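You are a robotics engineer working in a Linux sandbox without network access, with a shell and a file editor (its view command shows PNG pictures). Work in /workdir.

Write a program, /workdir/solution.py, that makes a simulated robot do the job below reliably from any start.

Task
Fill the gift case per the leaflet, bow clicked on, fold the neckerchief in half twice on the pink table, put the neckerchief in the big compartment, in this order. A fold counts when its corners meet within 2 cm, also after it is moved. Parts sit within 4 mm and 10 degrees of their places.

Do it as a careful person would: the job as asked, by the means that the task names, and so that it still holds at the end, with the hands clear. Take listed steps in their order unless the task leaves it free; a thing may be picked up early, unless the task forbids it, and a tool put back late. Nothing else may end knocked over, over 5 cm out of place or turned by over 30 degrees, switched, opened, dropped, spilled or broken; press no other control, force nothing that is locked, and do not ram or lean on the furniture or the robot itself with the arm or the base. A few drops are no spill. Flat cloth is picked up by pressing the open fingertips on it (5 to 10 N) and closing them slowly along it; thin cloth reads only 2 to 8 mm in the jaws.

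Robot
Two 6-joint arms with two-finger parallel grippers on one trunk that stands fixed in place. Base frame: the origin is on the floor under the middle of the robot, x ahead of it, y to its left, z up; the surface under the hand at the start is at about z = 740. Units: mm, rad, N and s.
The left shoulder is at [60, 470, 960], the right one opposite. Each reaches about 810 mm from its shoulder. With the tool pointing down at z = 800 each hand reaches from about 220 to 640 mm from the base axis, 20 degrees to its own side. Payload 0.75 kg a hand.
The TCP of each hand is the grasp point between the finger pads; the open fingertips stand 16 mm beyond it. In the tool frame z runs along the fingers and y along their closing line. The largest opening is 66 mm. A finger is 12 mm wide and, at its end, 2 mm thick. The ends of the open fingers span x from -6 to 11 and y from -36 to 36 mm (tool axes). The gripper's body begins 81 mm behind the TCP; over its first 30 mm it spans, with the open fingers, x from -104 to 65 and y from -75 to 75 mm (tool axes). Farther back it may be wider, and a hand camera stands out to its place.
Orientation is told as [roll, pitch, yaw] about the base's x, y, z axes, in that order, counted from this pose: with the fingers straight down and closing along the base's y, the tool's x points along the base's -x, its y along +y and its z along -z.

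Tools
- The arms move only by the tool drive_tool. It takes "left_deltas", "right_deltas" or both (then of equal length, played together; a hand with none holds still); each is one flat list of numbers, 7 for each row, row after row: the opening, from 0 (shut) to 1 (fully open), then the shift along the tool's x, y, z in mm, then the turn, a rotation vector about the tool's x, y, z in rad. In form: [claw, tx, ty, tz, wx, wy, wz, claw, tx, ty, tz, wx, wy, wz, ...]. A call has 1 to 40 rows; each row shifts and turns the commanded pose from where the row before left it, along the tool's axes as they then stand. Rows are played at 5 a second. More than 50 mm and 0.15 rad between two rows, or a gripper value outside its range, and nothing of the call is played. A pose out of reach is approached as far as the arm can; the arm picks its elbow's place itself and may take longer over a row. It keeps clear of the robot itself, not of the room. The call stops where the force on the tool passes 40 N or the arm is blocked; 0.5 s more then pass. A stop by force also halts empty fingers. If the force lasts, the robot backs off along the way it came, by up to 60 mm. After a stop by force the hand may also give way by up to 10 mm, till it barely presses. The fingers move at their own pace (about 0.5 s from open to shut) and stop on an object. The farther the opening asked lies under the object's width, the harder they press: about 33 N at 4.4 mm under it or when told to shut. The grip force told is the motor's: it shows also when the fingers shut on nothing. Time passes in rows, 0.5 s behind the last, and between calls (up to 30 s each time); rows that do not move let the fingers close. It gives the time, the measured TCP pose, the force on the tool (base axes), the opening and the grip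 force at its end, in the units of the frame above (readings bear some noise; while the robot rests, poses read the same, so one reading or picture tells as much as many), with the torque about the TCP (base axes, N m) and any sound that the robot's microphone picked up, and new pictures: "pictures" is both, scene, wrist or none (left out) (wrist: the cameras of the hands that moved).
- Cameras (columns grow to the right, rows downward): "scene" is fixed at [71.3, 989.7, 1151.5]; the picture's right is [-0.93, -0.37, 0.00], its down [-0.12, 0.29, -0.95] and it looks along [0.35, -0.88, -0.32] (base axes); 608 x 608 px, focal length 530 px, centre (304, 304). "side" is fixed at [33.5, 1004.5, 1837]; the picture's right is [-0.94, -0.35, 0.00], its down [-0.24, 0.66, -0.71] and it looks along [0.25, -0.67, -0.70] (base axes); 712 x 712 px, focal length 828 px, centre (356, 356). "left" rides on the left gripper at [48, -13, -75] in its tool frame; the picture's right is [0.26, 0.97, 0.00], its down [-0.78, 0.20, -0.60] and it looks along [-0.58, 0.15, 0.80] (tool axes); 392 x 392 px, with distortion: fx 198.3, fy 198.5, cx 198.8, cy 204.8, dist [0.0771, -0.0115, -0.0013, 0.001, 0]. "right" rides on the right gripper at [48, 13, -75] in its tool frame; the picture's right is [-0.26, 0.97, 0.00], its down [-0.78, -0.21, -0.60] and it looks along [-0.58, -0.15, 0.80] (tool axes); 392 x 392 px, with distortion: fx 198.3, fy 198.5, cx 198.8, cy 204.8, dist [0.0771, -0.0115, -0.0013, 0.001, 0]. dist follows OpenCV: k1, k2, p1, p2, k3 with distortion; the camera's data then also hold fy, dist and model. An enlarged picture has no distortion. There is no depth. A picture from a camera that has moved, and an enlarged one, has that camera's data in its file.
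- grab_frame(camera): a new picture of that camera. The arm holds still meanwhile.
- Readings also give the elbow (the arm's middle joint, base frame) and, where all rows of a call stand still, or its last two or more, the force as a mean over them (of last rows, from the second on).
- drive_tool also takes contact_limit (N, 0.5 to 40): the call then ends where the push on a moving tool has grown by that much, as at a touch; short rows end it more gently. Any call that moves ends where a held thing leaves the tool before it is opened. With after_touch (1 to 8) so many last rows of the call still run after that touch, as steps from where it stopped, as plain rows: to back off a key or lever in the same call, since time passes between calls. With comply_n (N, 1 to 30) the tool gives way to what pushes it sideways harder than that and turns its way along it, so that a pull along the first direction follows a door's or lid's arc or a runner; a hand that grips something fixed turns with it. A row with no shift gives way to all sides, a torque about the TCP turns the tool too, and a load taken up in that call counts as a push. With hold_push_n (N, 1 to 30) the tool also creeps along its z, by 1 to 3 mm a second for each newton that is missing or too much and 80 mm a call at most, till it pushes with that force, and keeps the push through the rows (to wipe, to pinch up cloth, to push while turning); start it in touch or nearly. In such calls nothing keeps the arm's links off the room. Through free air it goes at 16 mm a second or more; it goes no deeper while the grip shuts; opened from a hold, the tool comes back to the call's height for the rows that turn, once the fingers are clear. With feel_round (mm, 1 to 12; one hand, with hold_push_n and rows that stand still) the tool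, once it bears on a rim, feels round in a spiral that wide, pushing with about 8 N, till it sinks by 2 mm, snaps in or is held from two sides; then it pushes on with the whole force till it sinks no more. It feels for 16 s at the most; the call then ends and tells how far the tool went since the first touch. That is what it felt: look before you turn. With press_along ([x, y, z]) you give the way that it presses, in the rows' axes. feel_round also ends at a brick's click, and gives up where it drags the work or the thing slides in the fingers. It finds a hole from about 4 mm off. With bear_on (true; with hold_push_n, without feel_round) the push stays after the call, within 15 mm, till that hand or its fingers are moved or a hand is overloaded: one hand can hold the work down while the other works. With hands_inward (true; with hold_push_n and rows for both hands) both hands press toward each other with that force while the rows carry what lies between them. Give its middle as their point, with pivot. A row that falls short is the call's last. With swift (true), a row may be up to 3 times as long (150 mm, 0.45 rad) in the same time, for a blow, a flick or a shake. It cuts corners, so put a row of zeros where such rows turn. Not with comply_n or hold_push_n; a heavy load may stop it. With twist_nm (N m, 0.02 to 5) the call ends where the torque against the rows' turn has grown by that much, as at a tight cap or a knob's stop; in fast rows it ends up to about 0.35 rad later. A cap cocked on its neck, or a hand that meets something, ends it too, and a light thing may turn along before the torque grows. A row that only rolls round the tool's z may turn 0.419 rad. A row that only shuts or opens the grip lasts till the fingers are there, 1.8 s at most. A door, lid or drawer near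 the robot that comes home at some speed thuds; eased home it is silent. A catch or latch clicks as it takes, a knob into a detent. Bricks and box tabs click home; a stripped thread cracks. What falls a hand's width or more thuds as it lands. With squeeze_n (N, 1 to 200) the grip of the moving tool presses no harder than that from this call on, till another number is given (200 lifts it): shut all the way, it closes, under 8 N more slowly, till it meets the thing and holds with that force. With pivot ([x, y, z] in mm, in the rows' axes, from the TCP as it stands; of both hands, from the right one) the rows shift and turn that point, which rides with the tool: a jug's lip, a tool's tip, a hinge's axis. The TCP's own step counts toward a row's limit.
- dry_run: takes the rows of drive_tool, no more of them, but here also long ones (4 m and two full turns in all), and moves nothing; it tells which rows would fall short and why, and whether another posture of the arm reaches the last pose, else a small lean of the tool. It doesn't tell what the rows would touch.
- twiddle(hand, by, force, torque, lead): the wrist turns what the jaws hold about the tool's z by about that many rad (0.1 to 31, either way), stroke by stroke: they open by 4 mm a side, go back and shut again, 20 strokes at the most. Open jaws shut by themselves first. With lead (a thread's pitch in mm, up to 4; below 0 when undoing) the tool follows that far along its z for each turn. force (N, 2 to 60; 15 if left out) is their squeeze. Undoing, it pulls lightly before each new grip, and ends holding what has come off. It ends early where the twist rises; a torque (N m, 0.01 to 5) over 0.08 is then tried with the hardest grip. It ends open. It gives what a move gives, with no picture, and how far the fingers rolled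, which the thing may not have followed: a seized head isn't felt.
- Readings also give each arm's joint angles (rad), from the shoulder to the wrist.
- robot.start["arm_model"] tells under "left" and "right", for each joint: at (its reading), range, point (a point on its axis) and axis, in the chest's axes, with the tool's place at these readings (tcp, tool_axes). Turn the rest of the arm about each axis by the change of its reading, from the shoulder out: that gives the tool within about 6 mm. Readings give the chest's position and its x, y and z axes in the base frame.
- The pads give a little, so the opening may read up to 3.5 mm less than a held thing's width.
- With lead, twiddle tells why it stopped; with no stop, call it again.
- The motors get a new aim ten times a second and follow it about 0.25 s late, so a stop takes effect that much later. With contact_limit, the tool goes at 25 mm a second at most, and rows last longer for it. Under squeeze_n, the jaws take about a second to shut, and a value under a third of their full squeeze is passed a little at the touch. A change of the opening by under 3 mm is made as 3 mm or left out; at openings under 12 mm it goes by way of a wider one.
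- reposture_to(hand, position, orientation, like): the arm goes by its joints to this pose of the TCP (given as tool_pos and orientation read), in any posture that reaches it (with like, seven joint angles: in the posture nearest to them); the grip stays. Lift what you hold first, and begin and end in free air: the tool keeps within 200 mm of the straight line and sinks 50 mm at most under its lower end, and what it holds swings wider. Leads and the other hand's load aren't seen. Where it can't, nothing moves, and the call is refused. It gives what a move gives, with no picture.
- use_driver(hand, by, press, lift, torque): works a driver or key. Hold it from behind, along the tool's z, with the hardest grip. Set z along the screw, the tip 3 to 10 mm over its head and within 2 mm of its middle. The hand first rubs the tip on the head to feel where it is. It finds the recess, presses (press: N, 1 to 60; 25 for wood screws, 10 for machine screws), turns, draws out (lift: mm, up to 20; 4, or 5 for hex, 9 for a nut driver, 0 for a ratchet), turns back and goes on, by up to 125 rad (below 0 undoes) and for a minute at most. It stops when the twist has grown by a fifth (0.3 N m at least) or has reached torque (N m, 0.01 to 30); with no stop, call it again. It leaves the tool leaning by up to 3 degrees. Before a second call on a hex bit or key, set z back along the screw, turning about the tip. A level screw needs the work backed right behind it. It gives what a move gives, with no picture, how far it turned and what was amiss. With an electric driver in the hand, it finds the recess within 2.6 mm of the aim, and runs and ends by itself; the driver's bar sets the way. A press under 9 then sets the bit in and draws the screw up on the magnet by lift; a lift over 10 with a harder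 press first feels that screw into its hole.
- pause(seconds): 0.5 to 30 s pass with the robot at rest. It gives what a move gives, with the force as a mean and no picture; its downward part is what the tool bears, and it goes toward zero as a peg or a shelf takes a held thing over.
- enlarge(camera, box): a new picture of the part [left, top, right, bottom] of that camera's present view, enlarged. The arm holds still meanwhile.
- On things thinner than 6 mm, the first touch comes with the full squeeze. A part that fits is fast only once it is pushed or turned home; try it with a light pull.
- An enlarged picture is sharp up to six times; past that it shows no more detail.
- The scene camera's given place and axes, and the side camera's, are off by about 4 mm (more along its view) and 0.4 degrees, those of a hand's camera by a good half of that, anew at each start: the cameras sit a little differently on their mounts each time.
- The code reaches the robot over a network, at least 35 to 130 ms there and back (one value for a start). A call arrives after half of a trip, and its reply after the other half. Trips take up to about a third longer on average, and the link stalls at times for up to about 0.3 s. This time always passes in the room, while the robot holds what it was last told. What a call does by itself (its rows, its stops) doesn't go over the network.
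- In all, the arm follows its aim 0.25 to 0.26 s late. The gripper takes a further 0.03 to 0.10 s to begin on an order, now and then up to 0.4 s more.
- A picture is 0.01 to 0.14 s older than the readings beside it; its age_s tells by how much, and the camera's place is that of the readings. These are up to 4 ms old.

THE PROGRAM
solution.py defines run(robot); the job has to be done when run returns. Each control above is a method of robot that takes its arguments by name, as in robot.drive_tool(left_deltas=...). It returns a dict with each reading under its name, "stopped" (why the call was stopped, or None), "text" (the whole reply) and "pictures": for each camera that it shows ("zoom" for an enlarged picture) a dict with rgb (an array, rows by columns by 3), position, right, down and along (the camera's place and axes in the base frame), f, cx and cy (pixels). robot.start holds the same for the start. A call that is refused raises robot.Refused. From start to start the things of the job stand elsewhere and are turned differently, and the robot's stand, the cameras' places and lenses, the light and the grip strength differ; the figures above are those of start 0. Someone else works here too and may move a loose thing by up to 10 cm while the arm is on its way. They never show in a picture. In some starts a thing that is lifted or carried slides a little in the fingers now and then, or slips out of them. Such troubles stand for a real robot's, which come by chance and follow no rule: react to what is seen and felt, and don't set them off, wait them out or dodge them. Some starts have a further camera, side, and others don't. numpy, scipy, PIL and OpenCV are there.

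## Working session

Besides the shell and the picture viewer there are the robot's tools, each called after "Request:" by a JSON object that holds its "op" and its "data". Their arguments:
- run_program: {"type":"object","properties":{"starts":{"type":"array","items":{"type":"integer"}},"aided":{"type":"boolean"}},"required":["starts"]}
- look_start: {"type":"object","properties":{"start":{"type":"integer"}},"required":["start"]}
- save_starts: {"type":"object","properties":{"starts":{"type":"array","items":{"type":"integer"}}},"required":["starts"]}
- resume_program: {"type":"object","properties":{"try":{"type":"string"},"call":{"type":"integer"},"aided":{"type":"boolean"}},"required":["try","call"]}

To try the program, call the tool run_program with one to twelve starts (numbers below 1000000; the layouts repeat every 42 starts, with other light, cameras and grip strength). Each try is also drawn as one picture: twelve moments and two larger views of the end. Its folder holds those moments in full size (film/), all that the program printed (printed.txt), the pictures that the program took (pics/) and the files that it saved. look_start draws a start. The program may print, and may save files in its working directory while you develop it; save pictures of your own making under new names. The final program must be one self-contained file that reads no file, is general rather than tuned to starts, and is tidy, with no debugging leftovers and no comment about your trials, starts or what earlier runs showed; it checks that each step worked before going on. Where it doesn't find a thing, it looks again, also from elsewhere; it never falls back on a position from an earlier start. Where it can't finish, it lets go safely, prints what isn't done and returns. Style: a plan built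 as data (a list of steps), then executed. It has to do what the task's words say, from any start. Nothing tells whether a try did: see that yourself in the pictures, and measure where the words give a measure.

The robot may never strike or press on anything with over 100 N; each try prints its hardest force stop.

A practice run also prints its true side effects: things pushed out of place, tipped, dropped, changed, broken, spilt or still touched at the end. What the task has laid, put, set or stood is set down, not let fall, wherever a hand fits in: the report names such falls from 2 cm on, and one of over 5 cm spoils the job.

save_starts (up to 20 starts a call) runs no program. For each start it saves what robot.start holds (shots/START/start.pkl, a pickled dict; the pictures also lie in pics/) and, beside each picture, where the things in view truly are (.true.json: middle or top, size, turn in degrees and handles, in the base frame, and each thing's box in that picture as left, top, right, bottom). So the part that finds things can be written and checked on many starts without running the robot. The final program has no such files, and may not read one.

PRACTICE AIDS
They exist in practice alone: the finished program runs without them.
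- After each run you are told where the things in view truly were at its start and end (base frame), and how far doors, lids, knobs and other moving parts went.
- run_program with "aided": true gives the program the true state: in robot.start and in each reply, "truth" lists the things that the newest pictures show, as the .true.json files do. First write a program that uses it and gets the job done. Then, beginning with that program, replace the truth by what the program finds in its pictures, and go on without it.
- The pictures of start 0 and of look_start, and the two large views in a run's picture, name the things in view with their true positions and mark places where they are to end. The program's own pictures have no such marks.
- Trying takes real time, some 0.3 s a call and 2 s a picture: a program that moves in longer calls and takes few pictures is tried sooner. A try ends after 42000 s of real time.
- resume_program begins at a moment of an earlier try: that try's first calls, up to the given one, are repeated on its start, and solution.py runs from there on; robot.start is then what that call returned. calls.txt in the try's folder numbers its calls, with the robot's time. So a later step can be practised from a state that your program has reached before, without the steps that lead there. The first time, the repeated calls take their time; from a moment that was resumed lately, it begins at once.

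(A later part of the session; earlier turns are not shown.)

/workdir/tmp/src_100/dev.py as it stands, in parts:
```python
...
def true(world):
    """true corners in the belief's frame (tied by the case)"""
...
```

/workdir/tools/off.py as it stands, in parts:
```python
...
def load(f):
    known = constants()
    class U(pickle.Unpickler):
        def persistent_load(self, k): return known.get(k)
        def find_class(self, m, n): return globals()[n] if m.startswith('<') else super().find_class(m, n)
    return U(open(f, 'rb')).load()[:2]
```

```bash
cd /workdir && cat src/sc_folding.py src/dev.py
```

```text
# ---------------------------------------------------------------------------------------------
# Folding the cloth and putting it away
# ---------------------------------------------------------------------------------------------

class Fold:
    """Both hands take the near edge, so far in from its ends, and lay it on the far edge.

    They land off that by (x, y), since the pleats between the fingers unroll when they are let go.
    """

    def __init__(self, layers, opening, insets, landing):
        self.layers, self.opening, self.insets, self.landing = layers, opening, insets, landing


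def edge_hand(arm, lean):
    """In the cloth's frame: the hand that closes along x, with its camera on the left, leaning to its own side."""
    return on_top(hand_at((0, 0, 0), -QUARTER, arm.sign * lean))


def first_in_reach(pinches, others=()):
    """The first of the pinches that is in reach and keeps clear of the hands at the others."""
    hands = [apply(other.above(0), ARM_POINTS[5]) for other in others]
    for pinch in pinches:
        if pinch.arm.leeway(pinch.above(30)) > 0.1 and pinch.arm.leeway(pinch.stroke(0)) > -0.07 and all(
                ARM_SHAPES[5].distances(apply(inv(pinch.above(height)), points)).min() > 14
                for points in hands for height in (0, 25)):
            return pinch
    raise Trouble("the neckerchief is out of reach")


def edge_pinches(fold, corners):
    """The least leaning pinches at the two corners, the right one first."""
    pinches = {}
    for arm in sorted(corners, key=lambda arm: arm.sign):
        edge = corners[arm] @ frame((0, -arm.sign * fold.insets[arm.side], 0))
        options = (Pinch(arm, edge, edge_hand(arm, lean), fold.opening, fold.layers) for lean in LEANS)
        pinches[arm] = first_in_reach(options, pinches.values())
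    return pinches


def near_corners(world, pose):
    return {arm: pose @ frame(world.cloth.shape.high * (-1, arm.sign, 0)) for arm in world.arms.values()}


def take_near_edge(world, fold):
    """Pinches both ends of the near edge; a hand that misses measures its corner anew."""
    corners = near_corners(world, world.cloth.pose())
    empty = list(edge_pinches(fold, corners))
    for _ in range(4):
        pinches = edge_pinches(fold, corners)
        for arm in empty:
            arm.grip = fold.opening
            travel(world, arm, lean_into_reach(arm, frame((0, 30 * min(arm.sign, 0), 0)) @ pinches[arm].above(50)))
            corners[arm] = find_corner(world, arm, corners[arm], (-1, arm.sign))
            near(world, "CORNER " + arm.side, corners[arm])  # DEV
        pinches = edge_pinches(fold, corners)
        pick_up([pinches[arm] for arm in empty])
        held(world, "HELD", world.cloth.pose(), empty)  # DEV
        empty = [arm for arm in pinches if not holding(arm)]
        if not empty:
            return pinches
    raise Trouble("the fingers get no hold of the neckerchief")


class Hem:
    """The edge that both hands hold.  Its way is told from the place where it is to land."""

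    def __init__(self, world, fold, pinches):
        right, left = (pinch.spot() for pinch in pinches.values())
        self.world, self.fold = world, fold
        self.place, self.half = between(left, right, 2)[0], norm((left - right)[:3, 3]) / 2
        self.hands = {arm: pinch.hand for arm, pinch in pinches.items()}

    def pose(self, arm, x, y, z):
        """The hand at its end of the hem, turned a little if it has to keep clear of the case."""
        room = Room(self.world, arm, [self.world.cloth], parked=True)
        spot = self.place @ frame((x, y + arm.sign * (self.half + 1), z))
        poses = [spot @ yawed(turn) @ self.hands[arm] for turn in (0, 0.08, -0.08, 0.16, -0.16, 0.3, -0.3)]
        return best_of(poses, lambda pose: room.arm_gap(lean_into_reach(arm, pose)), 15)

    def go(self, x, y, z, step=10.0, learn=0.0):
        carry({arm: self.pose(arm, x, y, z) for arm in self.hands}, step, learn)
        if not all(map(holding, self.hands)):
            raise Trouble("the neckerchief has slipped out")

    def aim(self, behind):
        """Measures the far corners, which creep along while the cloth is lifted."""
        reach = self.half + self.fold.insets["right"]
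        right, left = (find_corner(self.world, arm, self.place @ frame((0, arm.sign * reach, 0)), (1, arm.sign), behind)
                       for arm in self.hands)
        turn = np.clip(heading((inv(right) @ left)[:, 3]) - QUARTER, -0.2, 0.2)
        self.place = right @ yawed(turn) @ frame((0, reach, 0))
        near(self.world, "SEEN left", left), near(self.world, "SEEN right", right)  # DEV


def lay_over(world, hem):
    """Lifts the hem high, so that the far edge creeps into reach, lays the lower half out again and the upper on it.

    A hem of two layers stays curled: its open end is tipped forward as it lands, and then smoothed out.
    """
    right, (x, y), curls = world.arms["right"], hem.fold.landing, hem.fold.layers > 1
    aside = np.clip(apply(inv(hem.place), world.case.pose()[:3, 3] + (20, -166, 0))[1] - hem.half, -40, 40)
    for height in (50, 120, 210):
        hem.go(0, aside * (height > 50), height)
        held(world, "AT%d_" % height, hem.place, [right])  # DEV
    hem.place = hem.place @ frame((130, aside, 0))
    hem.aim(60)
    hem.go(-176, 0, 174)
    shot(world, "up")  # DEV
    hem.go(x - 101, 0, 135)
    hem.go(x - 51, y, 100, 8, 0.7)
    hem.aim(25)
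    hem.hands[right] = on_top(frame(turn=(0, 0.7 * curls, 0)) @ hem.hands[right])
    hem.go(x - 16, y, 54, 8, 0.7)
    hem.go(x - 2, y, 24, 6, 0.7)
    checkpoint(world, "over%d" % hem.fold.layers, hem)  # DEV
    hem.go(x, y, 2.5 + 1.2 * hem.fold.layers)
    hem_result(world, "LAND", hem)  # DEV
    release(hem.hands, 7)
    hem_result(world, "REL", hem)  # DEV
    world.cloth.layers *= 2
    world.cloth.put(None, hem.place @ frame((-80, 0, 0), (0, 0, 0 if curls else QUARTER)), np.zeros(6))
    if curls:
        smooth(world, right, hem.place @ frame((x - 23, y - hem.half - 7, 0)))
        hem_result(world, "END", hem)  # DEV


def beside_case(world, x, y, gap):
    """A place on the table, moved sideways as far as the gap to the case's middle and the table's edge demand."""
    return x, np.clip(y, *(world.case.pose()[1, 3] - gap - (185, 0))), TABLE_Z


def room_behind(world, fold, pose):
    """How much nearer to the robot's stand the hands could come when they pinch the cloth at that pose."""
    hands = []
    for arm, pinch in edge_pinches(fold, near_corners(world, pose)).items():
        hand = pinch.stroke(pinch.opening)
        hands += [hand, link_frames(arm.side, arm.tool.readings_at(hand))[-1]]
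    return min(STAND.distances(apply(hand, ARM_POINTS[5])).min() for hand in hands) - 12


def folding_place(world, fold):
    """Where the near left corner is to lie: turned to the left arm and well out, as far as the leaflet allows."""
    def room(corner):
        pose = corner @ frame(world.cloth.shape.high * (1, -1, 0))
        behind = room_behind(world, fold, pose)
        return behind > 5, min(room_round(world, frame((-20, 0, 0)) @ pose, 32) - 20, behind)

    return max((frame(beside_case(world, 286 - 2.5 * k, -145, 211), (0, 0, max(0.22 - 0.02 * k, 0.03))) for k in range(16)),
               key=room)


def fold_cloth(world, fold):
    cloth, arm = world.cloth, world.arms["right"]
    if cloth.layers == fold.layers:
        note("PLACE", folding_place(world, fold)[:2, 3])  # DEV
        lay_ready(world, arm, folding_place(world, fold), (-1, 1), lambda: room_behind(world, fold, cloth.pose()) > 0)
        lay_over(world, Hem(world, fold, take_near_edge(world, fold)))
    look_at_cloth(world, arm)
    checkpoint(world, "fold%d" % fold.layers)  # DEV


def swing_round(world):
    """Draws the far end of the strip round, so that it can be turned without meeting the case."""
    slide(world, world.arms["right"], frame(beside_case(world, world.cloth.pose()[0, 3] + 35, -270, 336)), (120, -15, 0))


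def compartment(world):
    """The frame at the middle of the big compartment's floor whose x points to the folding place."""
    return world.case.pose() @ frame((28, 0, FLOOR), (0, 0, -QUARTER))


def distance(arm, pose):
    return norm((pose[:3, 3] - SHOULDERS[arm.side])[:2])


def stow_cloth(world):
    """Takes the packet by its last crease and draws it over the wall, so low that it stays flat."""
    cloth, middle, right = world.cloth, compartment(world), world.arms["right"]
    arm = right if distance(right, middle) < 692 else world.arms["left"]
    lay_ready(world, right, middle @ frame((157, 0, -FLOOR)), (-1, 0))
    result(world, "FLAT", cloth.pose())  # DEV
    checkpoint(world, "ready")  # DEV
    crease = cloth.pose() @ frame((-cloth.shape.high[0], 0, 0))
    pinch = first_in_reach(Pinch(arm, crease, on_top(hand_at((0, 0, 0), QUARTER, lean)), 38, 3, 0.7) for lean in LEANS)
    make_way(world, arm)
    arm.grip = pinch.opening
    travel(world, arm, lean_into_reach(arm, pinch.above(60)))
    pick_up([pinch])
    carry({arm: middle @ frame((135, 0, 56)) @ pinch.hand}, 8)
    if not holding(arm):
        raise Trouble("the fingers get no hold of it")
    for x, z in ((75, 52), (20, 39), (max(-42, distance(arm, middle) - 716), 10)):
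        carry({arm: middle @ on_top(hand_at((x, 0, 0), QUARTER), z)}, 8)
        note("GAP", filled(world, arm))  # DEV
    release([arm], 16)
    cloth.put(None, middle, np.zeros(6))
    result(world, "INCASE", middle)  # DEV


def centre_cloth(world):
    """Sees to it that the packet lies on the compartment's floor, clear of the walls."""
    middle = compartment(world)
    arm = min(world.arms.values(), key=lambda arm: distance(arm, middle))
    points = apply(inv(middle), silhouette(world, list(views_of_cloth(world, arm)), middle[2, 3])[0]) * (1, 1, 0)
    inside = points[abs(points).max(1) < 90]
    if len(inside) < 1500:
        raise Trouble("it does not lie in the compartment")
    miss = (points.min(0) + points.max(0)) / 2
    note("INSIDE", points.min(0), points.max(0), len(inside))  # DEV
    if norm(miss) > 24 or len(inside) < 3200:
        world.cloth.put(None, middle @ frame(miss), np.zeros(6))
        slide(world, arm, middle, inside.mean(0) - miss)
        result(world, "SLID", middle)  # DEV
        raise Trouble("it lay against a wall")


import contextlib, pickle, time, os, traceback
np.set_printoptions(precision=2, suppress=True, linewidth=200)
DEV = dict(n=0, t=0.0, moves=[], draw=True, dir='.', last=None)


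def note(*words):
    print('%.0f' % DEV['t'], *[('%.2f' % w if isinstance(w, (float, np.floating)) else w.round(1) if isinstance(w, np.ndarray) and w.dtype.kind == 'f' else w) for w in words])


def record(reply):
    DEV['t'] = reply['time_s']
    if reply['stopped'] or 'short' in reply['text'] or 'measured one' in reply['text']:
        note('STOP', [l[:40] + l[40:].split('as the arm can')[-1][:90] for l in reply['text'].split('\n') if 'stopped in' in l or 'reach' in l])


def trace(view, node, outline, share):
    if not DEV['draw']:
        return
    if not hasattr(view, 'im'):
        DEV['n'] += 1
        view.id = DEV['n']
        view.im = np.clip(view.rgb[..., ::-1], 0, 255).astype(np.uint8).copy()
        view.k = 0
    if len(outline) >= 12:
        view.pose = view.camera.pose()
        off, q = outline.match(2)
        for u, g in zip(outline.pixels, q):
            cv2.circle(view.im, tuple(np.round(u * 16).astype(int)), 6, (0, 255, 0) if g > 0.25 else (255, 255, 0), -1, cv2.LINE_AA, 4)
        view.k += 1
        cv2.putText(view.im, '%s %.2f' % (node.name, share), (3, 14 + 12 * view.k), 0, 0.4, (255, 255, 255), 1)
    cv2.imwrite('%s/v%03d_%s.jpg' % (DEV['dir'], view.id, view.camera.name), view.im, [1, 92])


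class Recorder:
    def __init__(self, robot):
        self.robot, self.start, self.Refused, self.log, self.truth = robot, robot.start, robot.Refused, [('start', {}, robot.start)], {}

    def __getattr__(self, name):
        def call(**k):
            r = getattr(self.robot, name)(**k)
            self.log.append((name, k, r))
            if r.get('truth'):
                new = {t['name'] for t in r['truth']}
                same = DEV.get('truth_t') == DEV['t']
                DEV['truth'] = r['truth'] + [t for t in DEV.get('truth') or [] if t['name'] not in new or (same and t['centre'] not in [u.get('centre') for u in r['truth']] if 'centre' in t else False)]
                DEV['truth_t'] = DEV['t']
            return r
        return call


def devrun(main):
    def go(robot):
        rec = Recorder(robot)
        with contextlib.redirect_stdout(open('out.txt', 'w', buffering=1)):
            try:
                t = time.time()
                main(rec)
            except Exception:
                print(traceback.format_exc())
            finally:
                print('real', time.time() - t, 'cpu', time.process_time())
                pickle.dump(DEV['moves'], open('moves.pkl', 'wb'))
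                pickle.dump([(n, k, {a: ({c: {d: e for d, e in p.items() if d != 'rgb'} for c, p in b.items()} if a == 'pictures' else b) for a, b in r.items()}) for n, k, r in rec.log], open('log.pkl', 'wb'))
    return go


def compare(world, names=None):
    tr = DEV.get('truth') or []
    c = [t for t in tr if t['name'] == 'gift case']
    if not c:
        return
    M = frame((*c[0]['centre'][:2], 740), (0, 0, np.radians(c[0]['yaw'] + 90))) @ inv(world.case.pose())
    out = []
    for p in world.things:
        T = M @ p.pose()
        ts = [t for t in tr if t['name'] == p.name]
        if names and (p.name not in names or p is not next(x for x in world.parts if x.name == p.name and not x.place)):
            continue
        if ts:
            t = min(ts, key=lambda t: norm(T[:3, 3] - t['centre']))
            n = 360 / getattr(getattr(p, 'kind', None), 'symmetry', 4)
            out.append('%s %s %.0f' % (p.name[:5], (T[:3, 3] - t['centre']).round(1), 0 if n < 20 else (np.degrees(heading(T[:, 0])) - t.get('yaw', 0) + 45) % 90 - 45))
        else:
            out.append('%s @%s %.0f' % (p.name[:7], T[:3, 3].round(), np.degrees(heading(T[:, 0]))))
    note('ERR', '; '.join(out), 'MISSING', [p.name for p in world.parts if p not in world.things])


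def true_misfit(part, place):
    tr = DEV.get('truth') or []
    c = [t for t in tr if t['name'] == 'gift case']
    ts = [t for t in tr if t['name'] == part.name]
    if not c or not ts:
        return None
    M = inv(frame((*c[0]['centre'][:2], 740), (0, 0, np.radians(c[0]['yaw'] + 90))))
    t = min(ts, key=lambda t: norm(apply(M, t['centre']) - place.local[:3, 3]))
    return '%s yaw %s tilt %s case %s %s' % ((apply(M, t['centre']) - place.local[:3, 3]).round(1), t['yaw'], t.get('tilt'), c[0]['centre'][:2], c[0]['yaw'])


def all_steps(robot, first=0, last=99):
    world = DEV['world'] = World(robot)
    for name, f, a in PLAN[:2] + PLAN[max(first, 2):last]:
        note('STEP', name)
        if not carry_out(world, name, f, a):
            return note('FAILED', name)


def variant():
    for k in range(99):
        try:
            os.mkdir('/workdir/tmp/var/%d' % k)
            note('VARIANT', k)
            return k
        except FileExistsError:
            pass


def true(world):
    """true corners in the belief's frame (tied by the case)"""
    for cam in world.fixed_cameras[::-1] + ['right', 'left']:
        tr = world.robot.grab_frame(camera=cam).get('truth') if world.robot.start.get('truth') else None
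        t = [t for t in tr or [] if t['name'] == 'neckerchief']
        if t:
            c = DEV['corners'] = np.array(t[0]['own_corners'], float); DEV['top'] = int(t[0]['top_z'] - 740), t[0].get('lies_open')
            if world.cloth.layers == 1 and c[:, 2].max() < 742 and norm(c[0] - c[3]) > 300:
                DEV['M'] = world.cloth.pose() @ inv(frame((*c.mean(0)[:2], 740), (0, 0, heading(c[2] - c[1] + c[3] - c[0]))))
            return apply(DEV.get('M', np.eye(4)), c)


def ints(a):
    return str(np.round(a).astype(int).tolist()).replace(' ', '')


def near(world, tag, F):
    c = true(world)
    if c is not None:
        d = apply(inv(F), c); note(tag, ints(d[norm(d, axis=1) < 60]))


def filled(world, arm):
    K = world.case.pose(); r = Room(world, arm, world.things)
    r.solids += [(CASE, inv(K))] + [(a[0].shape, inv(K @ a[1].local)) for _, _, a in PLAN if len(a) == 2 and isinstance(a[0], Kind)]
    return int(r.arm_gap(arm.pose()))


def held(world, tag, F, arms):
    c = true(world)
    if c is not None:
        ds = [apply(inv(F), c) - apply(inv(F), a.tip()) for a in arms]
        note(tag + str(world.cloth.layers), *[ints(d[norm(d, axis=1) < 70]) for d in ds])


def shot(world, tag, pts=None):
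    if DEV.get('shots') is not False and world.robot.start.get('truth'):
        if pts is None:
            m = true(world); pts = np.r_[m + 30, m - 30, m - (70, 0, 0)]
        v = world.picture('scene', pts); DEV['k'] = DEV.get('k', 0) + 1
        if v:
            cv2.imwrite('c%02d_%s%d.jpg' % (DEV['k'], tag, world.cloth.layers), np.clip(v.rgb[..., ::-1], 0, 255).astype(np.uint8))


def result(world, tag, F):
    c = true(world)
    if c is not None:
        pairs = [(0, 3), (1, 2)] if world.cloth.layers == 1 else list(itertools.combinations(range(4), 2))
        d = np.array([c[i] - c[j] for i, j in pairs])
        rel = (d if len(d) == 2 else c[:3] - c[3]) @ F[:3, :3]
        note(tag + str(world.cloth.layers), 'gap %d xy %d' % (round(norm(d, axis=1).max()), round(norm(d[:, :2], axis=1).max())), ints(rel), ints(apply(inv(F), c)[3 if len(rel) == 3 else 2, :2]), *DEV['top'])
        shot(world, tag)


def hem_result(world, tag, hem):
    if hem.fold.layers > 1 or tag != 'LAND':
        result(world, tag, hem.place @ frame((0, -hem.half - hem.fold.insets["right"], 0)))


def checkpoint(world, tag, extra=None):
    import sys, types
    if not DEV.get('checkpoints'):
        return
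    m = sys.modules[__name__] = types.ModuleType(__name__); m.__dict__.update(globals())

    class P(pickle.Pickler):
        def persistent_id(self, o):
            return 'robot' if o is world.robot else 'none' if isinstance(o, np.ndarray) and o.size > 140000 and o is not world.belief.cov else known.get(id(o))
    known = constants(); known = {id(v): k for k, v in known.items()}
    P(open('cp_%s.pkl' % tag, 'wb')).dump((world, extra, {k: DEV[k] for k in ('M', 't') if k in DEV}))
    note('CHECKPOINT', tag, len(world.robot.log) - 1)


def constants():
    c = {k: v for k, v in globals().items() if isinstance(v, (Shape, Kind))}
    c.update({'plan%d_%d' % (i, j): a for i, step in enumerate(PLAN) for j, a in enumerate(step[2])})
    return c


def restore(robot, tags):
    """finds the checkpoint whose joints match robot.start"""
    import sys, types, glob
    m = sys.modules[__name__] = types.ModuleType(__name__); m.__dict__.update(globals()); known = constants()

    class U(pickle.Unpickler):
        def persistent_load(self, k):
            return robot if k == 'robot' else known.get(k)
    for f in sorted(glob.glob('/workdir/runs/%s.pkl' % tags)):
        world, extra, dev = U(open(f, 'rb')).load()
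        if all(norm(a.tool.joints - joints_for(s, frame(robot.start[s + '_tool_pos'], Rotation.from_euler('xyz', robot.start[s + '_orientation']).as_rotvec()) @ TOOL_DOWN)) < 0.004 for s, a in world.arms.items()):
            DEV.update(dev, world=world); note('RESTORED', f.split('/')[-2:])
            return world, extra
    raise Trouble('no checkpoint')


def draw_silhouette(views, grid, mask, free):
    ims = [np.uint8(np.clip(sample(v.rgb, v.project(grid))[..., ::-1], 0, 255)) * v.shows(v.project(grid))[..., None] for v in views]
    ims = [cv2.resize(i, None, fx=2, fy=2) for i in ims]
    for i in ims:
        cv2.drawContours(i, cv2.findContours(cv2.resize(np.uint8(mask), None, fx=2, fy=2), cv2.RETR_LIST, cv2.CHAIN_APPROX_NONE)[0], -1, (0, 255, 0), 1)
    DEV['k'] = DEV.get('k', 0) + 1
    cv2.imwrite('s%02d.jpg' % DEV['k'], np.hstack([i[110:-110, 110:-110][::-1] for i in ims]))
```

```bash
cd /workdir && cat runs/101_start72/printed.txt; ls runs/101_start72 runs/101_start72/pics | head -60; ls shots | tr '\n' ' '; cat tools/f.sh tools/b.sh tmp/cloth.py
```

```text
long divider: it is not where it was
long divider: it is not where it was
long divider: it is not where it was
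long divider: it is not where it was
long divider: it is not where it was
long divider: it is not where it was
Not done: long divider, short divider, short divider, short divider, incense box, soap box, amber oil bottle, rose water bottle, greeting card, bow, first fold, swing the neckerchief round, second fold, neckerchief into the big compartment, neckerchief clear of the walls
runs/101_start72:
calls.txt
film
film.png
pics
printed.txt
solution.py

runs/101_start72/pics:
000_left.json
000_left.png
000_right.json
000_right.png
000_scene.json
000_scene.png
000_side.json
000_side.png
006_right.json
006_right.png
009_right.json
009_right.png
011_right.json
011_right.png
014_right.json
014_right.png
016_right.json
016_right.png
019_right.json
019_right.png
023_left.json
023_left.png
025_left.json
025_left.png
028_left.json
028_left.png
030_left.json
030_left.png
033_left.json
033_left.png
035_left.json
035_left.png
036_scene.json
036_scene.png
037_side.json
037_side.png
047_zoom.json
047_zoom.png
048_zoom.json
048_zoom.png
049_zoom.json
049_zoom.png
054_left.json
054_left.png
057_left.json
057_left.png
059_left.json
059_left.png
062_left.json
062_left.png
064_left.json
0 1 10 11 12 13 14 15 16 17 18 19 2 20 21 22 23 24 25 26 27 28 29 3 30 31 4 5 6 7 8 9 # final build
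cat src/s*.py | grep -v '# DEV$' > solution.py; python3 -c "exec(open('solution.py').read())"; python3 -m pyflakes solution.py 2>/dev/null; grep -n -E "note\(|DEV|checkpoint" solution.py; wc solution.py
# build dev solution with a main from stdin
rm -rf tmp/var; mkdir tmp/var; cat src/s*.py src/dev.py > solution.py; cat >> solution.py; echo 'run = devrun(main)' >> solution.py; python3 -c "exec(open('solution.py').read())"
def main(robot):
    DEV.update(draw=False, checkpoints=True, shots=False)
    globals()['TRIES'] = 2
    all_steps(robot, 12)
```

```bash
cd /workdir && python3 - <<'E'
import json,glob,os
for d in sorted(glob.glob('shots/*'), key=lambda s:int(s.split('/')[1])):
    things={}
    for f in glob.glob(d+'/**/*.true.json', recursive=True):
        j=json.load(open(f))
        j = j if isinstance(j,list) else j.get('things',j)
        for t in j:
            if 'centre' in t: things[(t['name'],tuple(t['centre']))]=t
    out=[]
    for (n,c),t in sorted(things.items()):
        if n in('long divider','short divider','greeting card'): out.append('%s%.0f'%(n[0],c[2]))
        elif n not in ('gift case','neckerchief'): out.append('%s%.0f'%(n[:2],c[2]))
    print(d,' '.join(out))
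E
```

```text
shots/0 am785 g767 in779 l759 re752 ro785 s765 s765 s765 so779
shots/1 am785 g767 in779 l765 re752 ro785 s765 s765 s765 so779
shots/2 am785 g767 in779 l765 re752 ro785 s765 s765 s765 so779
shots/3 am785 g767 in779 l759 re752 ro785 s765 s765 s765 so779
shots/4 am785 g767 in779 l759 re752 ro785 s765 s765 s765 so779
shots/5 am785 g767 in779 l765 re752 ro785 s765 s765 s765 so779
shots/6 am785 g767 in779 l765 re752 ro785 s765 s765 s765 so779
shots/7 am785 g767 in779 l765 re752 ro785 s765 s765 s765 so779
shots/8 am785 g767 in779 l765 re752 ro785 s765 s765 s765 so779
shots/9 am785 gi873 g767 in779 l765 re752 ro785 s765 s765 s765 so779
shots/10 am785 g767 in779 l765 re752 ro785 s765 s765 s765 so779
shots/11 am785 gi873 g767 in779 l765 re752 ro785 s765 s765 s765 so779
shots/12 am785 g767 in779 l765 re752 ro785 s765 s765 s765 so779
shots/13 am785 g767 in779 l765 re752 ro785 s765 s765 s765 so779
shots/14 am785 g767 in779 l759 re752 ro785 s765 s765 s765 so779
shots/15 am785 g767 in779 l765 re752 ro785 s765 s765 s765 so779
shots/16 am785 g767 in779 l765 re752 ro785 s765 s765 s765 so779
shots/17 am785 gi873 g767 in779 l765 re752 ro785 s765 s765 s765 so779
shots/18 am785 gi873 g767 in779 l765 re752 ro785 s765 s765 s765 so779
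shots/19 am785 g767 in779 l759 re752 ro785 s765 s765 s765 so779
shots/20 am785 gi873 g767 in779 l765 re752 ro785 s765 s765 s765 so779
shots/21 am785 g767 in779 l759 re752 ro785 s765 s765 s765 so779
shots/22 am785 g767 in779 l765 re752 ro785 s765 s765 s765 so779
shots/23 am785 g767 in779 l765 re752 ro785 s765 s765 s765 so779
shots/24 am785 gi873 g767 in779 l765 re752 ro785 s765 s765 s765 so779
shots/25 am785 gi873 g767 in779 l765 re752 ro785 s765 s765 s765 so779
shots/26 am785 g767 in779 l765 re752 ro785 s765 s765 s765 so779
shots/27 am785 g767 in779 l765 re752 ro785 s765 s765 s765 so779
shots/28 am785 g767 in779 l765 re752 ro785 s765 s765 s765 so779
shots/29 am785 g767 in779 l765 re752 ro785 s765 s765 s765 so779
shots/30 am785 g767 in779 l746 re752 ro785 s765 s765 s765 so779
shots/31 am785 gi873 g767 in779 l765 re752 ro785 s765 s765 s765 so779
```

View /workdir/runs/101_start72/pics/000_side.png

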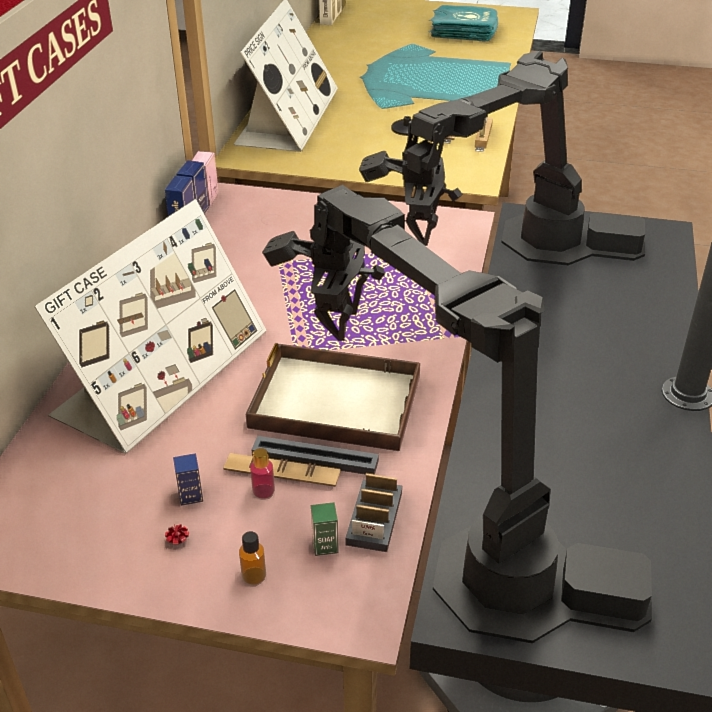

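```bash
cd /workdir && python3 - <<'E'
import json,glob,os
for s in (0,3,4,14,19,21,30,1,2):
    things={}
    for f in glob.glob('shots/%d/**/*.true.json'%s, recursive=True):
        j=json.load(open(f))
        j = j if isinstance(j,list) else j.get('things',j)
        for t in j:
            if 'centre' in t: things[(t['name'],tuple(t['centre']))]=t
    for (n,c),t in sorted(things.items()):
        if n=='long divider' or s==30: print(s,{k:v for k,v in t.items() if k not in('box',)})
E
cat runs/101_start72/pics/000_side.true.json 2>/dev/null | head -5; cat tools/mont.py tools/crop.py
```

```text
0 {'name': 'long divider', 'centre': [478.0, 289.0, 759.0], 'size': [199.0, 13.0, 38.0], 'yaw': 167.0, 'tilt': 0, 'foot_top_z': [740.0, 778.0]}
3 {'name': 'long divider', 'centre': [468.0, 384.0, 759.0], 'size': [199.0, 13.0, 38.0], 'yaw': -105.0, 'tilt': 0, 'foot_top_z': [740.0, 778.0]}
4 {'name': 'long divider', 'centre': [373.0, 440.0, 759.0], 'size': [199.0, 13.0, 38.0], 'yaw': 102.0, 'tilt': 0, 'foot_top_z': [740.0, 778.0]}
14 {'name': 'long divider', 'centre': [572.0, 318.0, 759.0], 'size': [199.0, 13.0, 38.0], 'yaw': 133.0, 'tilt': 0, 'foot_top_z': [740.0, 778.0]}
19 {'name': 'long divider', 'centre': [701.0, 384.0, 759.0], 'size': [199.0, 13.0, 38.0], 'yaw': -32.0, 'tilt': 0, 'foot_top_z': [740.0, 778.0]}
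21 {'name': 'long divider', 'centre': [330.0, 277.0, 759.0], 'size': [199.0, 13.0, 38.0], 'yaw': 5.0, 'tilt': 0, 'foot_top_z': [740.0, 778.0]}
30 {'name': 'amber oil bottle', 'centre': [444.0, 470.0, 785.0], 'size': [38.0, 38.0, 90.0], 'yaw': 1.0, 'tilt': 0, 'foot_top_z': [740.0, 830.0]}
30 {'name': 'gift case', 'centre': [415.0, 45.0, 765.0], 'size': [214.0, 284.0, 50.0], 'yaw': -90.0, 'tilt': 0, 'foot_top_z': [740.0, 790.0]}
30 {'name': 'greeting card', 'centre': [285.0, 369.0, 767.0], 'size': [50.0, 2.0, 42.0], 'yaw': 0.0, 'tilt': 0, 'foot_top_z': [746.0, 788.0]}
30 {'name': 'incense box', 'centre': [598.0, 331.0, 779.0], 'size': [38.0, 38.0, 78.0], 'yaw': 117.0, 'tilt': 0, 'foot_top_z': [740.0, 818.0]}
30 {'name': 'long divider', 'centre': [463.0, 245.0, 746.0], 'size': [199.0, 13.0, 38.0], 'yaw': 1.0, 'tilt': 90, 'foot_top_z': [740.0, 753.0]}
30 {'name': 'neckerchief', 'centre': [434.0, -299.0, 740.0], 'corners': [[529.0, -78.0, 740.0], [213.0, -204.0, 740.0], [339.0, -520.0, 740.0], [655.0, -394.0, 740.0]], 'top_z': 740.0, 'own_corners': [[213.0, -204.0, 740.0], [339.0, -520.0, 740.0], [655.0, -394.0, 740.0], [529.0, -78.0, 740.0]], 'lies_open': 1.0}
30 {'name': 'red bow', 'centre': [584.0, 429.0, 752.0], 'size': [38.0, 38.0, 24.0], 'yaw': -32.0, 'tilt': 0, 'foot_top_z': [740.0, 764.0]}
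30 {'name': 'rose water bottle', 'centre': [481.0, 294.0, 785.0], 'size': [38.0, 38.0, 90.0], 'yaw': 11.0, 'tilt': 0, 'foot_top_z': [740.0, 830.0]}
30 {'name': 'short divider', 'centre': [285.0, 261.0, 765.0], 'size': [4.0, 53.0, 38.0], 'yaw': -90.0, 'tilt': 0, 'foot_top_z': [746.0, 784.0]}
30 {'name': 'short divider', 'centre': [285.0, 297.0, 765.0], 'size': [4.0, 53.0, 38.0], 'yaw': -90.0, 'tilt': 0, 'foot_top_z': [746.0, 784.0]}
30 {'name': 'short divider', 'centre': [285.0, 333.0, 765.0], 'size': [4.0, 53.0, 38.0], 'yaw': -90.0, 'tilt': 0, 'foot_top_z': [746.0, 784.0]}
30 {'name': 'soap box', 'centre': [351.0, 388.0, 779.0], 'size': [38.0, 38.0, 78.0], 'yaw': 21.0, 'tilt': 0, 'foot_top_z': [740.0, 818.0]}
1 {'name': 'long divider', 'centre': [415.0, 202.0, 765.0], 'size': [199.0, 13.0, 38.0], 'yaw': 0.0, 'tilt': 0, 'foot_top_z': [746.0, 784.0]}
2 {'name': 'long divider', 'centre': [415.0, 202.0, 765.0], 'size': [199.0, 13.0, 38.0], 'yaw': 0.0, 'tilt': 0, 'foot_top_z': [746.0, 784.0]}
import sys, cv2, numpy as np
def mont(files, out, cols=3, size=None, labels=True):
    ims=[];import os;os.path.exists(out) and os.remove(out)
    for f in files:
        im=cv2.imread(f) if isinstance(f,str) else f
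        if size: 
            s=size/max(im.shape[:2]); im=cv2.resize(im,None,fx=s,fy=s,interpolation=cv2.INTER_AREA if s<1 else cv2.INTER_CUBIC)
        if labels and isinstance(f,str):
            im=im.copy(); t='/'.join(f.split('/')[-3:]).replace('pics/','').replace('.png','')
            cv2.putText(im,t,(3,12),0,0.4,(0,0,0),3);cv2.putText(im,t,(3,12),0,0.4,(255,255,255),1)
        ims.append(im)
    h=max(i.shape[0] for i in ims); w=max(i.shape[1] for i in ims)
    rows=(len(ims)+cols-1)//cols
    o=np.zeros((rows*h,cols*w,3),np.uint8)
    for k,i in enumerate(ims):
        o[(k//cols)*h:(k//cols)*h+i.shape[0],(k%cols)*w:(k%cols)*w+i.shape[1]]=i
    cv2.imwrite(out,o)
if __name__=='__main__':
    mont(sys.argv[4:],sys.argv[1],int(sys.argv[2]),int(sys.argv[3]))
import cv2,numpy as np,json,sys
d='runs/%s/pics/'%sys.argv[1]; P=np.array(eval(sys.argv[2]),float); R=float(sys.argv[3]); ims=[]
for f in sys.argv[4:]:
    im=cv2.imread(d+f+'.png')
    if 'side' in f or 'scene' in f:
        j=json.load(open(d+'000_'+f.split('_')[1]+'.json')); j=j.get('camera',j) if isinstance(j.get('camera'),dict) else j
        q=P-j['position']; z=q@j['along']; u=(j['cx']+j['f']*(q@j['right'])/z,j['cy']+j['f']*(q@j['down'])/z); w=int(2*R*j['f']/z)
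        im=cv2.getRectSubPix(im,(w,w),u)
    ims.append(cv2.resize(im,(330,330),interpolation=cv2.INTER_CUBIC))
ims+=[ims[0]*0]*(-len(ims)%4 if len(ims)>4 else 0)
cv2.imwrite('tmp/m.png',np.vstack([np.hstack(ims[i:i+4]) for i in range(0,len(ims),4)]))
```

```bash
cd /workdir && for d in runs/*/; do if [ -f $d/out.txt ]; then n=$(grep -c "SEATED" $d/out.txt); if [ $n -gt 0 ]; then echo "$d seated=$n trouble: $(grep TROUBLE $d/out.txt | cut -d' ' -f3- | sort | uniq -c | tr '\n' ';' | cut -c1-150)"; fi; fi; done
```

```text
runs/018_start0/ seated=8 trouble:       1 no way to grasp it;
runs/018_start2/ seated=2 trouble: 
runs/018_start6/ seated=4 trouble:       1 it is not where it was;
runs/019_start5/ seated=1 trouble:       1 it is not where it was;
runs/020_start0/ seated=1 trouble: 
runs/020_start5/ seated=1 trouble: 
runs/020_start7/ seated=1 trouble: 
runs/021_start3/ seated=10 trouble: 
runs/021_start5/ seated=11 trouble:       1 it is not in the hand;
runs/021_start9/ seated=10 trouble: 
runs/022_start11/ seated=10 trouble: 
runs/022_start13/ seated=10 trouble:       1 the arm was stopped;
runs/022_start21/ seated=10 trouble: 
runs/022_start7/ seated=11 trouble:       1 it does not sit right;
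runs/022_start8/ seated=10 trouble: 
runs/064_start0/ seated=10 trouble:       1 it lay against a wall;
runs/064_start13/ seated=10 trouble: 
runs/064_start21/ seated=10 trouble:       1 it is not where it was;
runs/064_start49/ seated=10 trouble:       1 it lay against a wall;
runs/064_start5/ seated=10 trouble:       6 an edge of the neckerchief is hidden;      1 it has been moved;
runs/064_start53/ seated=11 trouble:       1 it does not sit right;      1 it lay against a wall;      1 the arm was stopped;
```

```bash
cd /workdir && cat runs/101_start63/printed.txt | cut -c1-200; tail -45 runs/101_start63/calls.txt | cut -c1-220; ls runs/101_start63/pics | tail -8; ls runs/101_start63/film
```

```text
first fold: the neckerchief has slipped out
first fold: the arm was stopped
first fold: the arm was stopped
first fold: the arm was stopped
first fold: the arm was stopped
first fold: the arm was stopped
Not done: first fold, swing the neckerchief round, second fold, neckerchief into the big compartment, neckerchief clear of the walls
442 560.7 s drive_tool
443 562.3 s drive_tool
444 563.9 s drive_tool
445 566.1 s drive_tool
446 566.9 s drive_tool
447 570.4 s drive_tool
448 571.2 s reposture_to
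449 573.2 s drive_tool
450 573.3 s enlarge
451 573.4 s enlarge
452 573.5 s enlarge
453 576.1 s drive_tool
454 578.0 s drive_tool
455 579.8 s drive_tool
456 581.4 s drive_tool
457 583.5 s drive_tool
458 584.3 s drive_tool
459 587.9 s drive_tool
460 588.7 s reposture_to
461 590.6 s drive_tool
462 590.7 s enlarge
463 590.8 s enlarge
464 590.9 s enlarge
465 593.5 s drive_tool
466 595.3 s drive_tool
467 596.9 s drive_tool
468 598.5 s drive_tool
469 600.5 s drive_tool
470 601.3 s drive_tool
471 604.9 s drive_tool
472 605.7 s reposture_to
473 607.6 s drive_tool
474 607.7 s enlarge
475 607.8 s enlarge
476 607.9 s enlarge
477 610.5 s drive_tool
478 612.5 s drive_tool
479 613.5 s drive_tool
480 615.0 s drive_tool
481 616.6 s drive_tool
482 618.7 s drive_tool
483 619.5 s drive_tool
484 623.0 s drive_tool
485 623.8 s reposture_to
486 627.0 s drive_tool
503_zoom.json
503_zoom.png
514_zoom.json
514_zoom.png
515_zoom.json
515_zoom.png
516_zoom.json
516_zoom.png
00_0s.png
01_38s.png
02_63s.png
03_101s.png
04_140s.png
05_194s.png
06_234s.png
07_303s.png
08_404s.png
09_532s.png
10_564s.png
11_627s.png
```

```bash
cd /workdir && awk '{printf "%s:%s:%s ", $1,$2,substr($4,1,3)}' runs/101_start63/calls.txt | tr ' ' '\n' | sed -n '340,445p' | tr '\n' ' '; ls runs/101_start63/pics | grep png | tail -40 | tr '\n' ' '; python3 tools/mont.py tmp/m.png 3 400 runs/101_start63/film/09_532s.png runs/101_start63/film/10_564s.png runs/101_start63/film/11_627s.png runs/101_start63/pics/51[456]_zoom.png
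```

```text
340:399.2:dri 341:403.8:dri 342:403.9:enl 343:404.0:enl 344:404.1:enl 345:405.5:dri 346:407.1:dri 347:408.1:dri 348:409.9:dri 349:411.6:dri 350:411.7:enl 351:411.8:enl 352:411.9:enl 353:413.2:dri 354:414.9:dri 355:419.5:dri 356:422.7:dri 357:422.7:enl 358:422.8:enl 359:422.9:enl 360:425.8:dri 361:427.6:dri 362:428.5:dri 363:430.1:dri 364:431.7:dri 365:436.7:dri 366:438.7:dri 367:441.7:dri 368:441.7:enl 369:441.8:enl 370:441.9:enl 371:446.5:dri 372:446.5:gra 373:453.6:dri 374:453.7:gra 375:455.2:dri 376:456.5:dri 377:458.3:dri 378:459.9:dri 379:461.1:dri 380:462.2:dri 381:463.2:dri 382:464.2:dri 383:465.2:dri 384:466.1:dri 385:467.3:dri 386:468.9:dri 387:472.2:dri 388:474.4:dri 389:476.1:dri 390:478.7:dri 391:481.5:dri 392:481.6:gra 393:481.7:gra 394:483.5:dri 395:485.9:dri 396:488.3:dri 397:488.4:gra 398:488.5:gra 399:491.4:dri 400:493.5:dri 401:495.1:dri 402:496.0:dri 403:498.2:dri 404:500.8:dri 405:502.8:dri 406:504.2:dri 407:505.6:dri 408:510.9:dri 409:515.7:dri 410:515.8:enl 411:515.9:enl 412:516.0:enl 413:519.4:dri 414:519.4:gra 415:522.8:dri 416:522.8:gra 417:525.8:dri 418:525.9:gra 419:528.4:dri 420:528.4:gra 421:531.6:dri 422:531.7:gra 423:535.2:dri 424:535.3:gra 425:535.5:gra 426:535.6:gra 427:539.8:dri 428:541.5:dri 429:542.5:dri 430:544.1:dri 431:545.6:dri 432:547.9:dri 433:548.7:dri 434:552.3:dri 435:553.1:rep 436:555.0:dri 437:555.1:enl 438:555.1:enl 439:555.2:enl 440:557.8:dri 441:559.8:dri 442:560.7:dri 443:562.3:dri 444:563.9:dri 445:566.1:dri 376_zoom.png 377_zoom.png 383_zoom.png 384_zoom.png 385_zoom.png 390_zoom.png 391_zoom.png 392_zoom.png 402_zoom.png 403_zoom.png 404_zoom.png 406_right.png 409_left.png 428_right.png 429_left.png 433_right.png 434_left.png 447_zoom.png 448_zoom.png 449_zoom.png 451_right.png 453_right.png 455_right.png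 457_right.png 460_right.png 462_right.png 463_scene.png 464_side.png 475_zoom.png 476_zoom.png 477_zoom.png 489_zoom.png 490_zoom.png 491_zoom.png 501_zoom.png 502_zoom.png 503_zoom.png 514_zoom.png 515_zoom.png 516_zoom.png 
```

View /workdir/tmp/m.png

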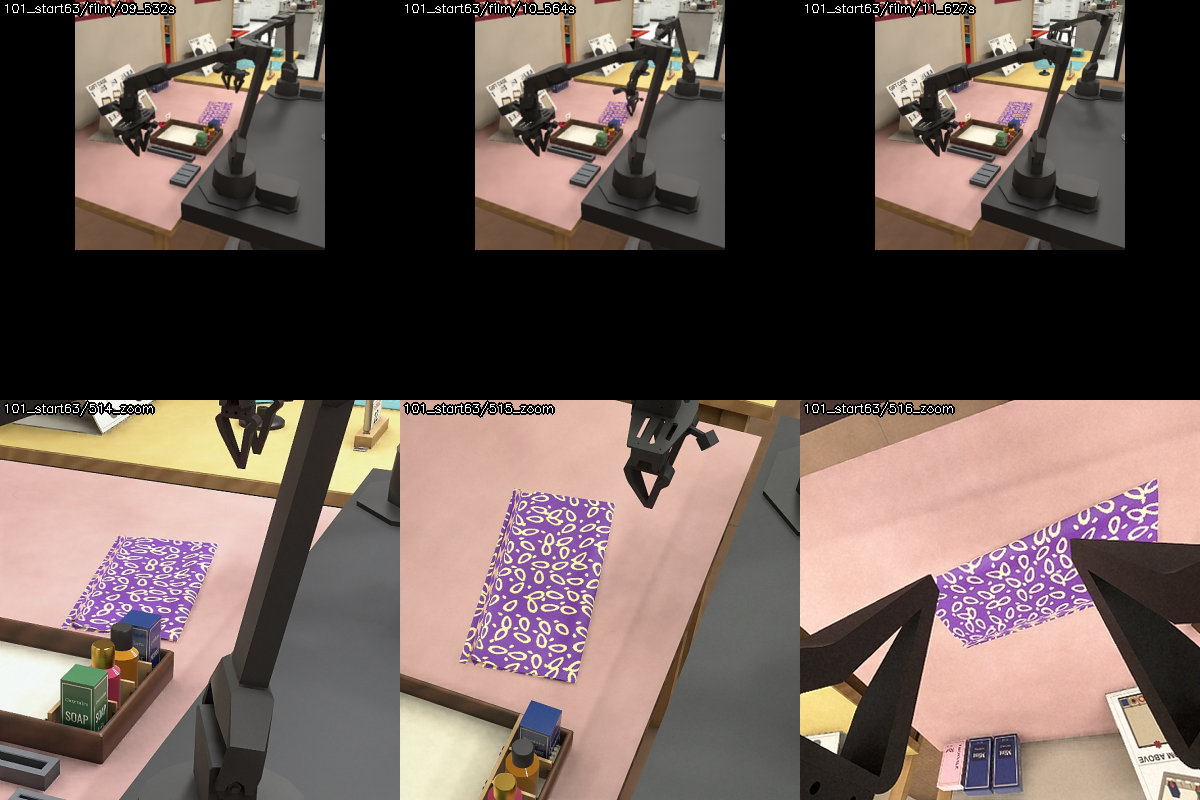

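```bash
cd /workdir && grep -l "slipped out" runs/*/out.txt | tr '\n' ' '; echo; ls runs | wc -l; grep -l "AT210_1" runs/*/out.txt | wc -l;  grep -c "CARRY STOP" runs/*/out.txt | grep -v ':0' | tr '\n' ' '; echo; grep -B12 -A12 "not in the hand" runs/021_start5/out.txt | grep -v candidate | cut -c1-170
```

```text
runs/099_start16/out.txt 
296
24
runs/044_start15/out.txt:1 runs/046_start15/out.txt:1 runs/047_start15/out.txt:2 runs/047_start7/out.txt:1 runs/049_start15/out.txt:1 runs/050_start1/out.txt:1 runs/050_start20/out.txt:2 runs/051_start19/out.txt:1 runs/051_start3/out.txt:1 runs/062_start22/out.txt:1 runs/062_start7/out.txt:1 runs/069_start51/out.txt:1 runs/078_start3/out.txt:1 runs/078_start7/out.txt:1 runs/099_start1/out.txt:1 
344 held [-0.7 -0.6  3.2  0.1 -2.8 -0.1]
344 ERR incen [-0.4 -0.5  0.1] 0 MISSING []
348 settle 0 [0.3 0.2 0.4] [ 1.4 -1.5  4.2]
350 entered [-0.3 -2.9  2.2] [ 1.  -1.1  0.6]
incense box: it is not in the hand
350 TROUBLE it is not in the hand
358 held [-0.5 -0.6  4.   0.3 -1.2 -0.1]
358 ERR incen [-0.6  0.4  0.5] 0 MISSING []
361 settle 0 [-0.  -0.4 -0.1] [ 1.1  3.1 -4.6]
362 entered [0.8 0.  0.6] [ 0.1 -0.6  1.6]
362 held [-1.  -0.6  4.3  1.1 -1.3 -0.1]
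362 ERR incen [-0.7  0.1 -0.2] 0 MISSING []
362 misfit [ 1.1 -0.1  9.8] 0.89
```

```bash
cd /workdir && for f in $(grep -l "slipped out" runs/*/out.txt); do echo $f; grep -v -E "candidate|settle" $f | grep -B5 -m1 "slipped out" | cut -c1-130; done | tail -70
```

```text
runs/099_start16/out.txt
135 AT50_1 [[-2,-10,4]]
138 AT120_1 [[-2,-12,4]]
141 AT210_1 [[-1,-11,4]]
141 SEEN left [[0,-1,0]]
141 SEEN right [[0,-2,0]]
first fold: the neckerchief has slipped out
```

```bash
cd /workdir && cat tmp/l.py; python3 tmp/l.py 099_start16 118 165 | cut -c1-200; cat runs/101_start63/pics/433_right.json | head -c 600; python3 tools/mont.py tmp/m.png 4 300 runs/101_start63/pics/{428_right,429_left,433_right,434_left}.png
```

```text
import pickle,sys,numpy as np
np.set_printoptions(precision=2,suppress=True,linewidth=200)
d,a,b=sys.argv[1],float(sys.argv[2]),float(sys.argv[3])
L=pickle.load(open(f'runs/{d}/log.pkl','rb'))
for i,(n,k,r) in enumerate(L):
    if a<=r.get('time_s',-1)<=b and n not in('grab_frame','enlarge'):
        s=[x for x in('left','right') if x+'_deltas' in k or k.get('hand')==x]
        print(i,n,r['time_s'],[len(k.get(x+'_deltas',[]))//7 for x in s],r['stopped'])
        for x in s: print('    ',x,r[x+'_tool_pos'],r[x+'_orientation'],r[x+'_opening'],r[x+'_ft_force'],r[x+'_joint angles'])
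70 drive_tool 119.0 [4] None
     left [288.5, -170.1, 768.0] [0.101, -0.483, -1.452] 33.8 [-1.4, 6.1, 1.5] [1.227, 1.143, 0.0, 0.719, 0.005, 0.787, -0.202]
71 drive_tool 119.9 [2] None
     left [287.2, -170.2, 768.3] [0.101, -0.478, -1.45] 33.8 [-2.0, 5.1, 0.6] [1.229, 1.147, 0.0, 0.709, 0.002, 0.798, -0.199]
72 drive_tool 121.5 [5] None
     left [287.5, -172.0, 761.0] [0.108, -0.483, -1.459] 33.8 [-1.9, 5.2, 0.8] [1.23, 1.166, 0.0, 0.698, 0.0, 0.785, -0.202]
73 drive_tool 123.0 [5] None
     left [287.4, -172.3, 760.0] [0.105, -0.481, -1.456] 33.8 [-0.8, 2.2, 11.9] [1.23, 1.171, 0.0, 0.691, 0.0, 0.789, -0.199]
74 drive_tool 126.4 [14] None
     left [281.3, -174.2, 761.6] [0.264, -0.471, -1.547] 1.8 [0.0, -5.7, 4.7] [1.281, 1.148, 0.0, 0.745, -0.206, 0.74, -0.086]
75 drive_tool 128.5 [7] None
     left [297.7, -173.0, 784.2] [0.087, -0.49, -1.442] 1.8 [-3.6, 8.3, 1.0] [1.21, 1.15, 0.0, 0.649, 0.03, 0.845, -0.225]
77 drive_tool 131.9 [14] None
     right [362.6, -468.3, 757.0] [0.182, 0.017, -1.423] 1.8 [-0.7, 0.2, 9.9] [-0.028, 0.305, 0.0, 2.423, 0.208, 0.243, 1.199]
78 drive_tool 133.9 [7] None
     right [366.5, -465.4, 779.6] [0.016, 0.028, -1.414] 1.8 [-0.4, 0.5, -1.7] [-0.003, 0.284, 0.0, 2.283, 0.056, 0.564, 1.363]
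81 drive_tool 135.4 [4, 4] None
     left [295.0, -167.4, 809.1] [0.08, -0.484, -1.44] 1.8 [2.8, -8.6, -3.2] [1.21, 1.08, 0.0, 0.705, 0.035, 0.871, -0.227]
     right [367.2, -465.1, 803.0] [0.01, 0.028, -1.412] 1.8 [-0.7, 0.1, -4.0] [-0.003, 0.216, 0.0, 2.267, 0.051, 0.653, 1.368]
83 drive_tool 138.1 [10, 10] None
     left [287.4, -130.2, 879.2] [0.086, -0.483, -1.447] 1.8 [2.5, -6.8, -0.2] [1.199, 0.799, 0.0, 1.009, 0.04, 0.845, -0.246]
     right [359.1, -426.1, 873.5] [0.012, 0.035, -1.405] 1.8 [-0.5, 0.5, -2.9] [0.122, 0.016, 0.0, 2.222, 0.045, 0.894, 1.499]
85 drive_tool 140.9 [11, 11] None
     left [288.1, -127.7, 970.4] [0.085, -0.478, -1.431] 1.8 [0.6, -0.9, -1.6] [1.199, 0.742, 0.0, 0.806, 0.026, 1.108, -0.218]
     right [359.1, -423.9, 961.3] [0.011, 0.035, -1.397] 1.8 [0.6, 0.3, -1.4] [0.129, -0.133, 0.0, 2.058, 0.038, 1.208, 1.51]
91 drive_tool 143.2 [6, 6] None
     left [260.9, -128.7, 934.0] [0.087, -0.485, -1.44] 1.9 [2.8, -8.4, -0.2] [1.246, 0.705, 0.0, 0.998, 0.005, 0.946, -0.175]
     right [333.3, -425.5, 925.3] [0.012, 0.04, -1.396] 1.8 [2.9, 0.2, -0.4] [0.133, -0.164, 0.0, 2.224, 0.047, 1.072, 1.506]
92 drive_tool 145.5 [9, 9] None
     left [327.4, -115.4, 892.9] [0.087, -0.475, -1.44] 0.0 [-2.9, 4.9, 0.6] [1.124, 0.801, 0.0, 0.958, 0.075, 0.906, -0.328]
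     right [396.0, -413.6, 888.0] [0.009, 0.037, -1.4] 1.8 [-2.6, -0.4, 0.3] [0.145, 0.098, 0.0, 2.056, 0.044, 0.979, 1.518]
93 drive_tool 149.0 [14, 14] None
     left [326.5, -115.3, 768.5] [0.089, -0.475, -1.45] 0.0 [-0.3, 2.6, 0.9] [1.124, 0.979, 0.0, 1.049, 0.105, 0.639, -0.375]
     right [393.1, -415.2, 762.7] [0.007, 0.029, -1.409] 1.8 [-0.3, -0.5, 1.5] [0.147, 0.4, 0.0, 2.161, 0.056, 0.576, 1.506]
94 drive_tool 150.1 [2, 2] None
     left [327.1, -116.4, 769.2] [0.091, -0.48, -1.451] 16.0 [-0.9, 0.9, 0.5] [1.124, 0.979, 0.0, 1.049, 0.105, 0.632, -0.375]
     right [393.1, -415.0, 762.3] [0.007, 0.029, -1.409] 15.7 [0.4, 0.5, 1.6] [0.147, 0.401, 0.0, 2.161, 0.058, 0.574, 1.506]
95 drive_tool 152.7 [10, 10] None
     left [323.7, -106.0, 792.3] [0.096, -0.482, -1.456] 16.0 [3.8, -6.7, -2.2] [1.122, 0.894, 0.0, 1.136, 0.103, 0.628, -0.38]
     right [391.7, -414.6, 786.3] [0.007, 0.028, -1.407] 15.7 [1.8, 0.0, -3.2] [0.148, 0.33, 0.0, 2.162, 0.047, 0.644, 1.517]
96 drive_tool 154.7 [7, 7] None
     left [313.9, -67.8, 869.7] [0.1, -0.485, -1.461] 16.0 [1.9, -3.9, -1.4] [1.108, 0.635, 0.0, 1.347, 0.108, 0.672, -0.398]
     right [388.0, -414.3, 868.3] [0.007, 0.037, -1.398] 15.7 [0.0, 0.4, -2.3] [0.145, 0.117, 0.0, 2.112, 0.049, 0.909, 1.513]
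97 drive_tool 160.6 [25] None
     left [313.2, 597.3, 977.6] [0.066, 0.002, -0.065] 16.0 [3.2, 1.2, -0.2] [-0.422, -0.225, 0.0, 2.098, -0.065, 1.243, -0.469]
{"position": [446.1, -356.9, 925.8], "right": [0.9975, -0.0684, 0.0137], "down": [-0.0622, -0.7828, 0.6191], "along": [-0.0317, -0.6185, -0.7851], "f": 198.3, "cx": 198.8, "cy": 204.8, "fy": 198.5, "dist": [0.0771, -0.0115, -0.0013, 0.001, 0], "model": "radial", "age_s": 0.029}
```

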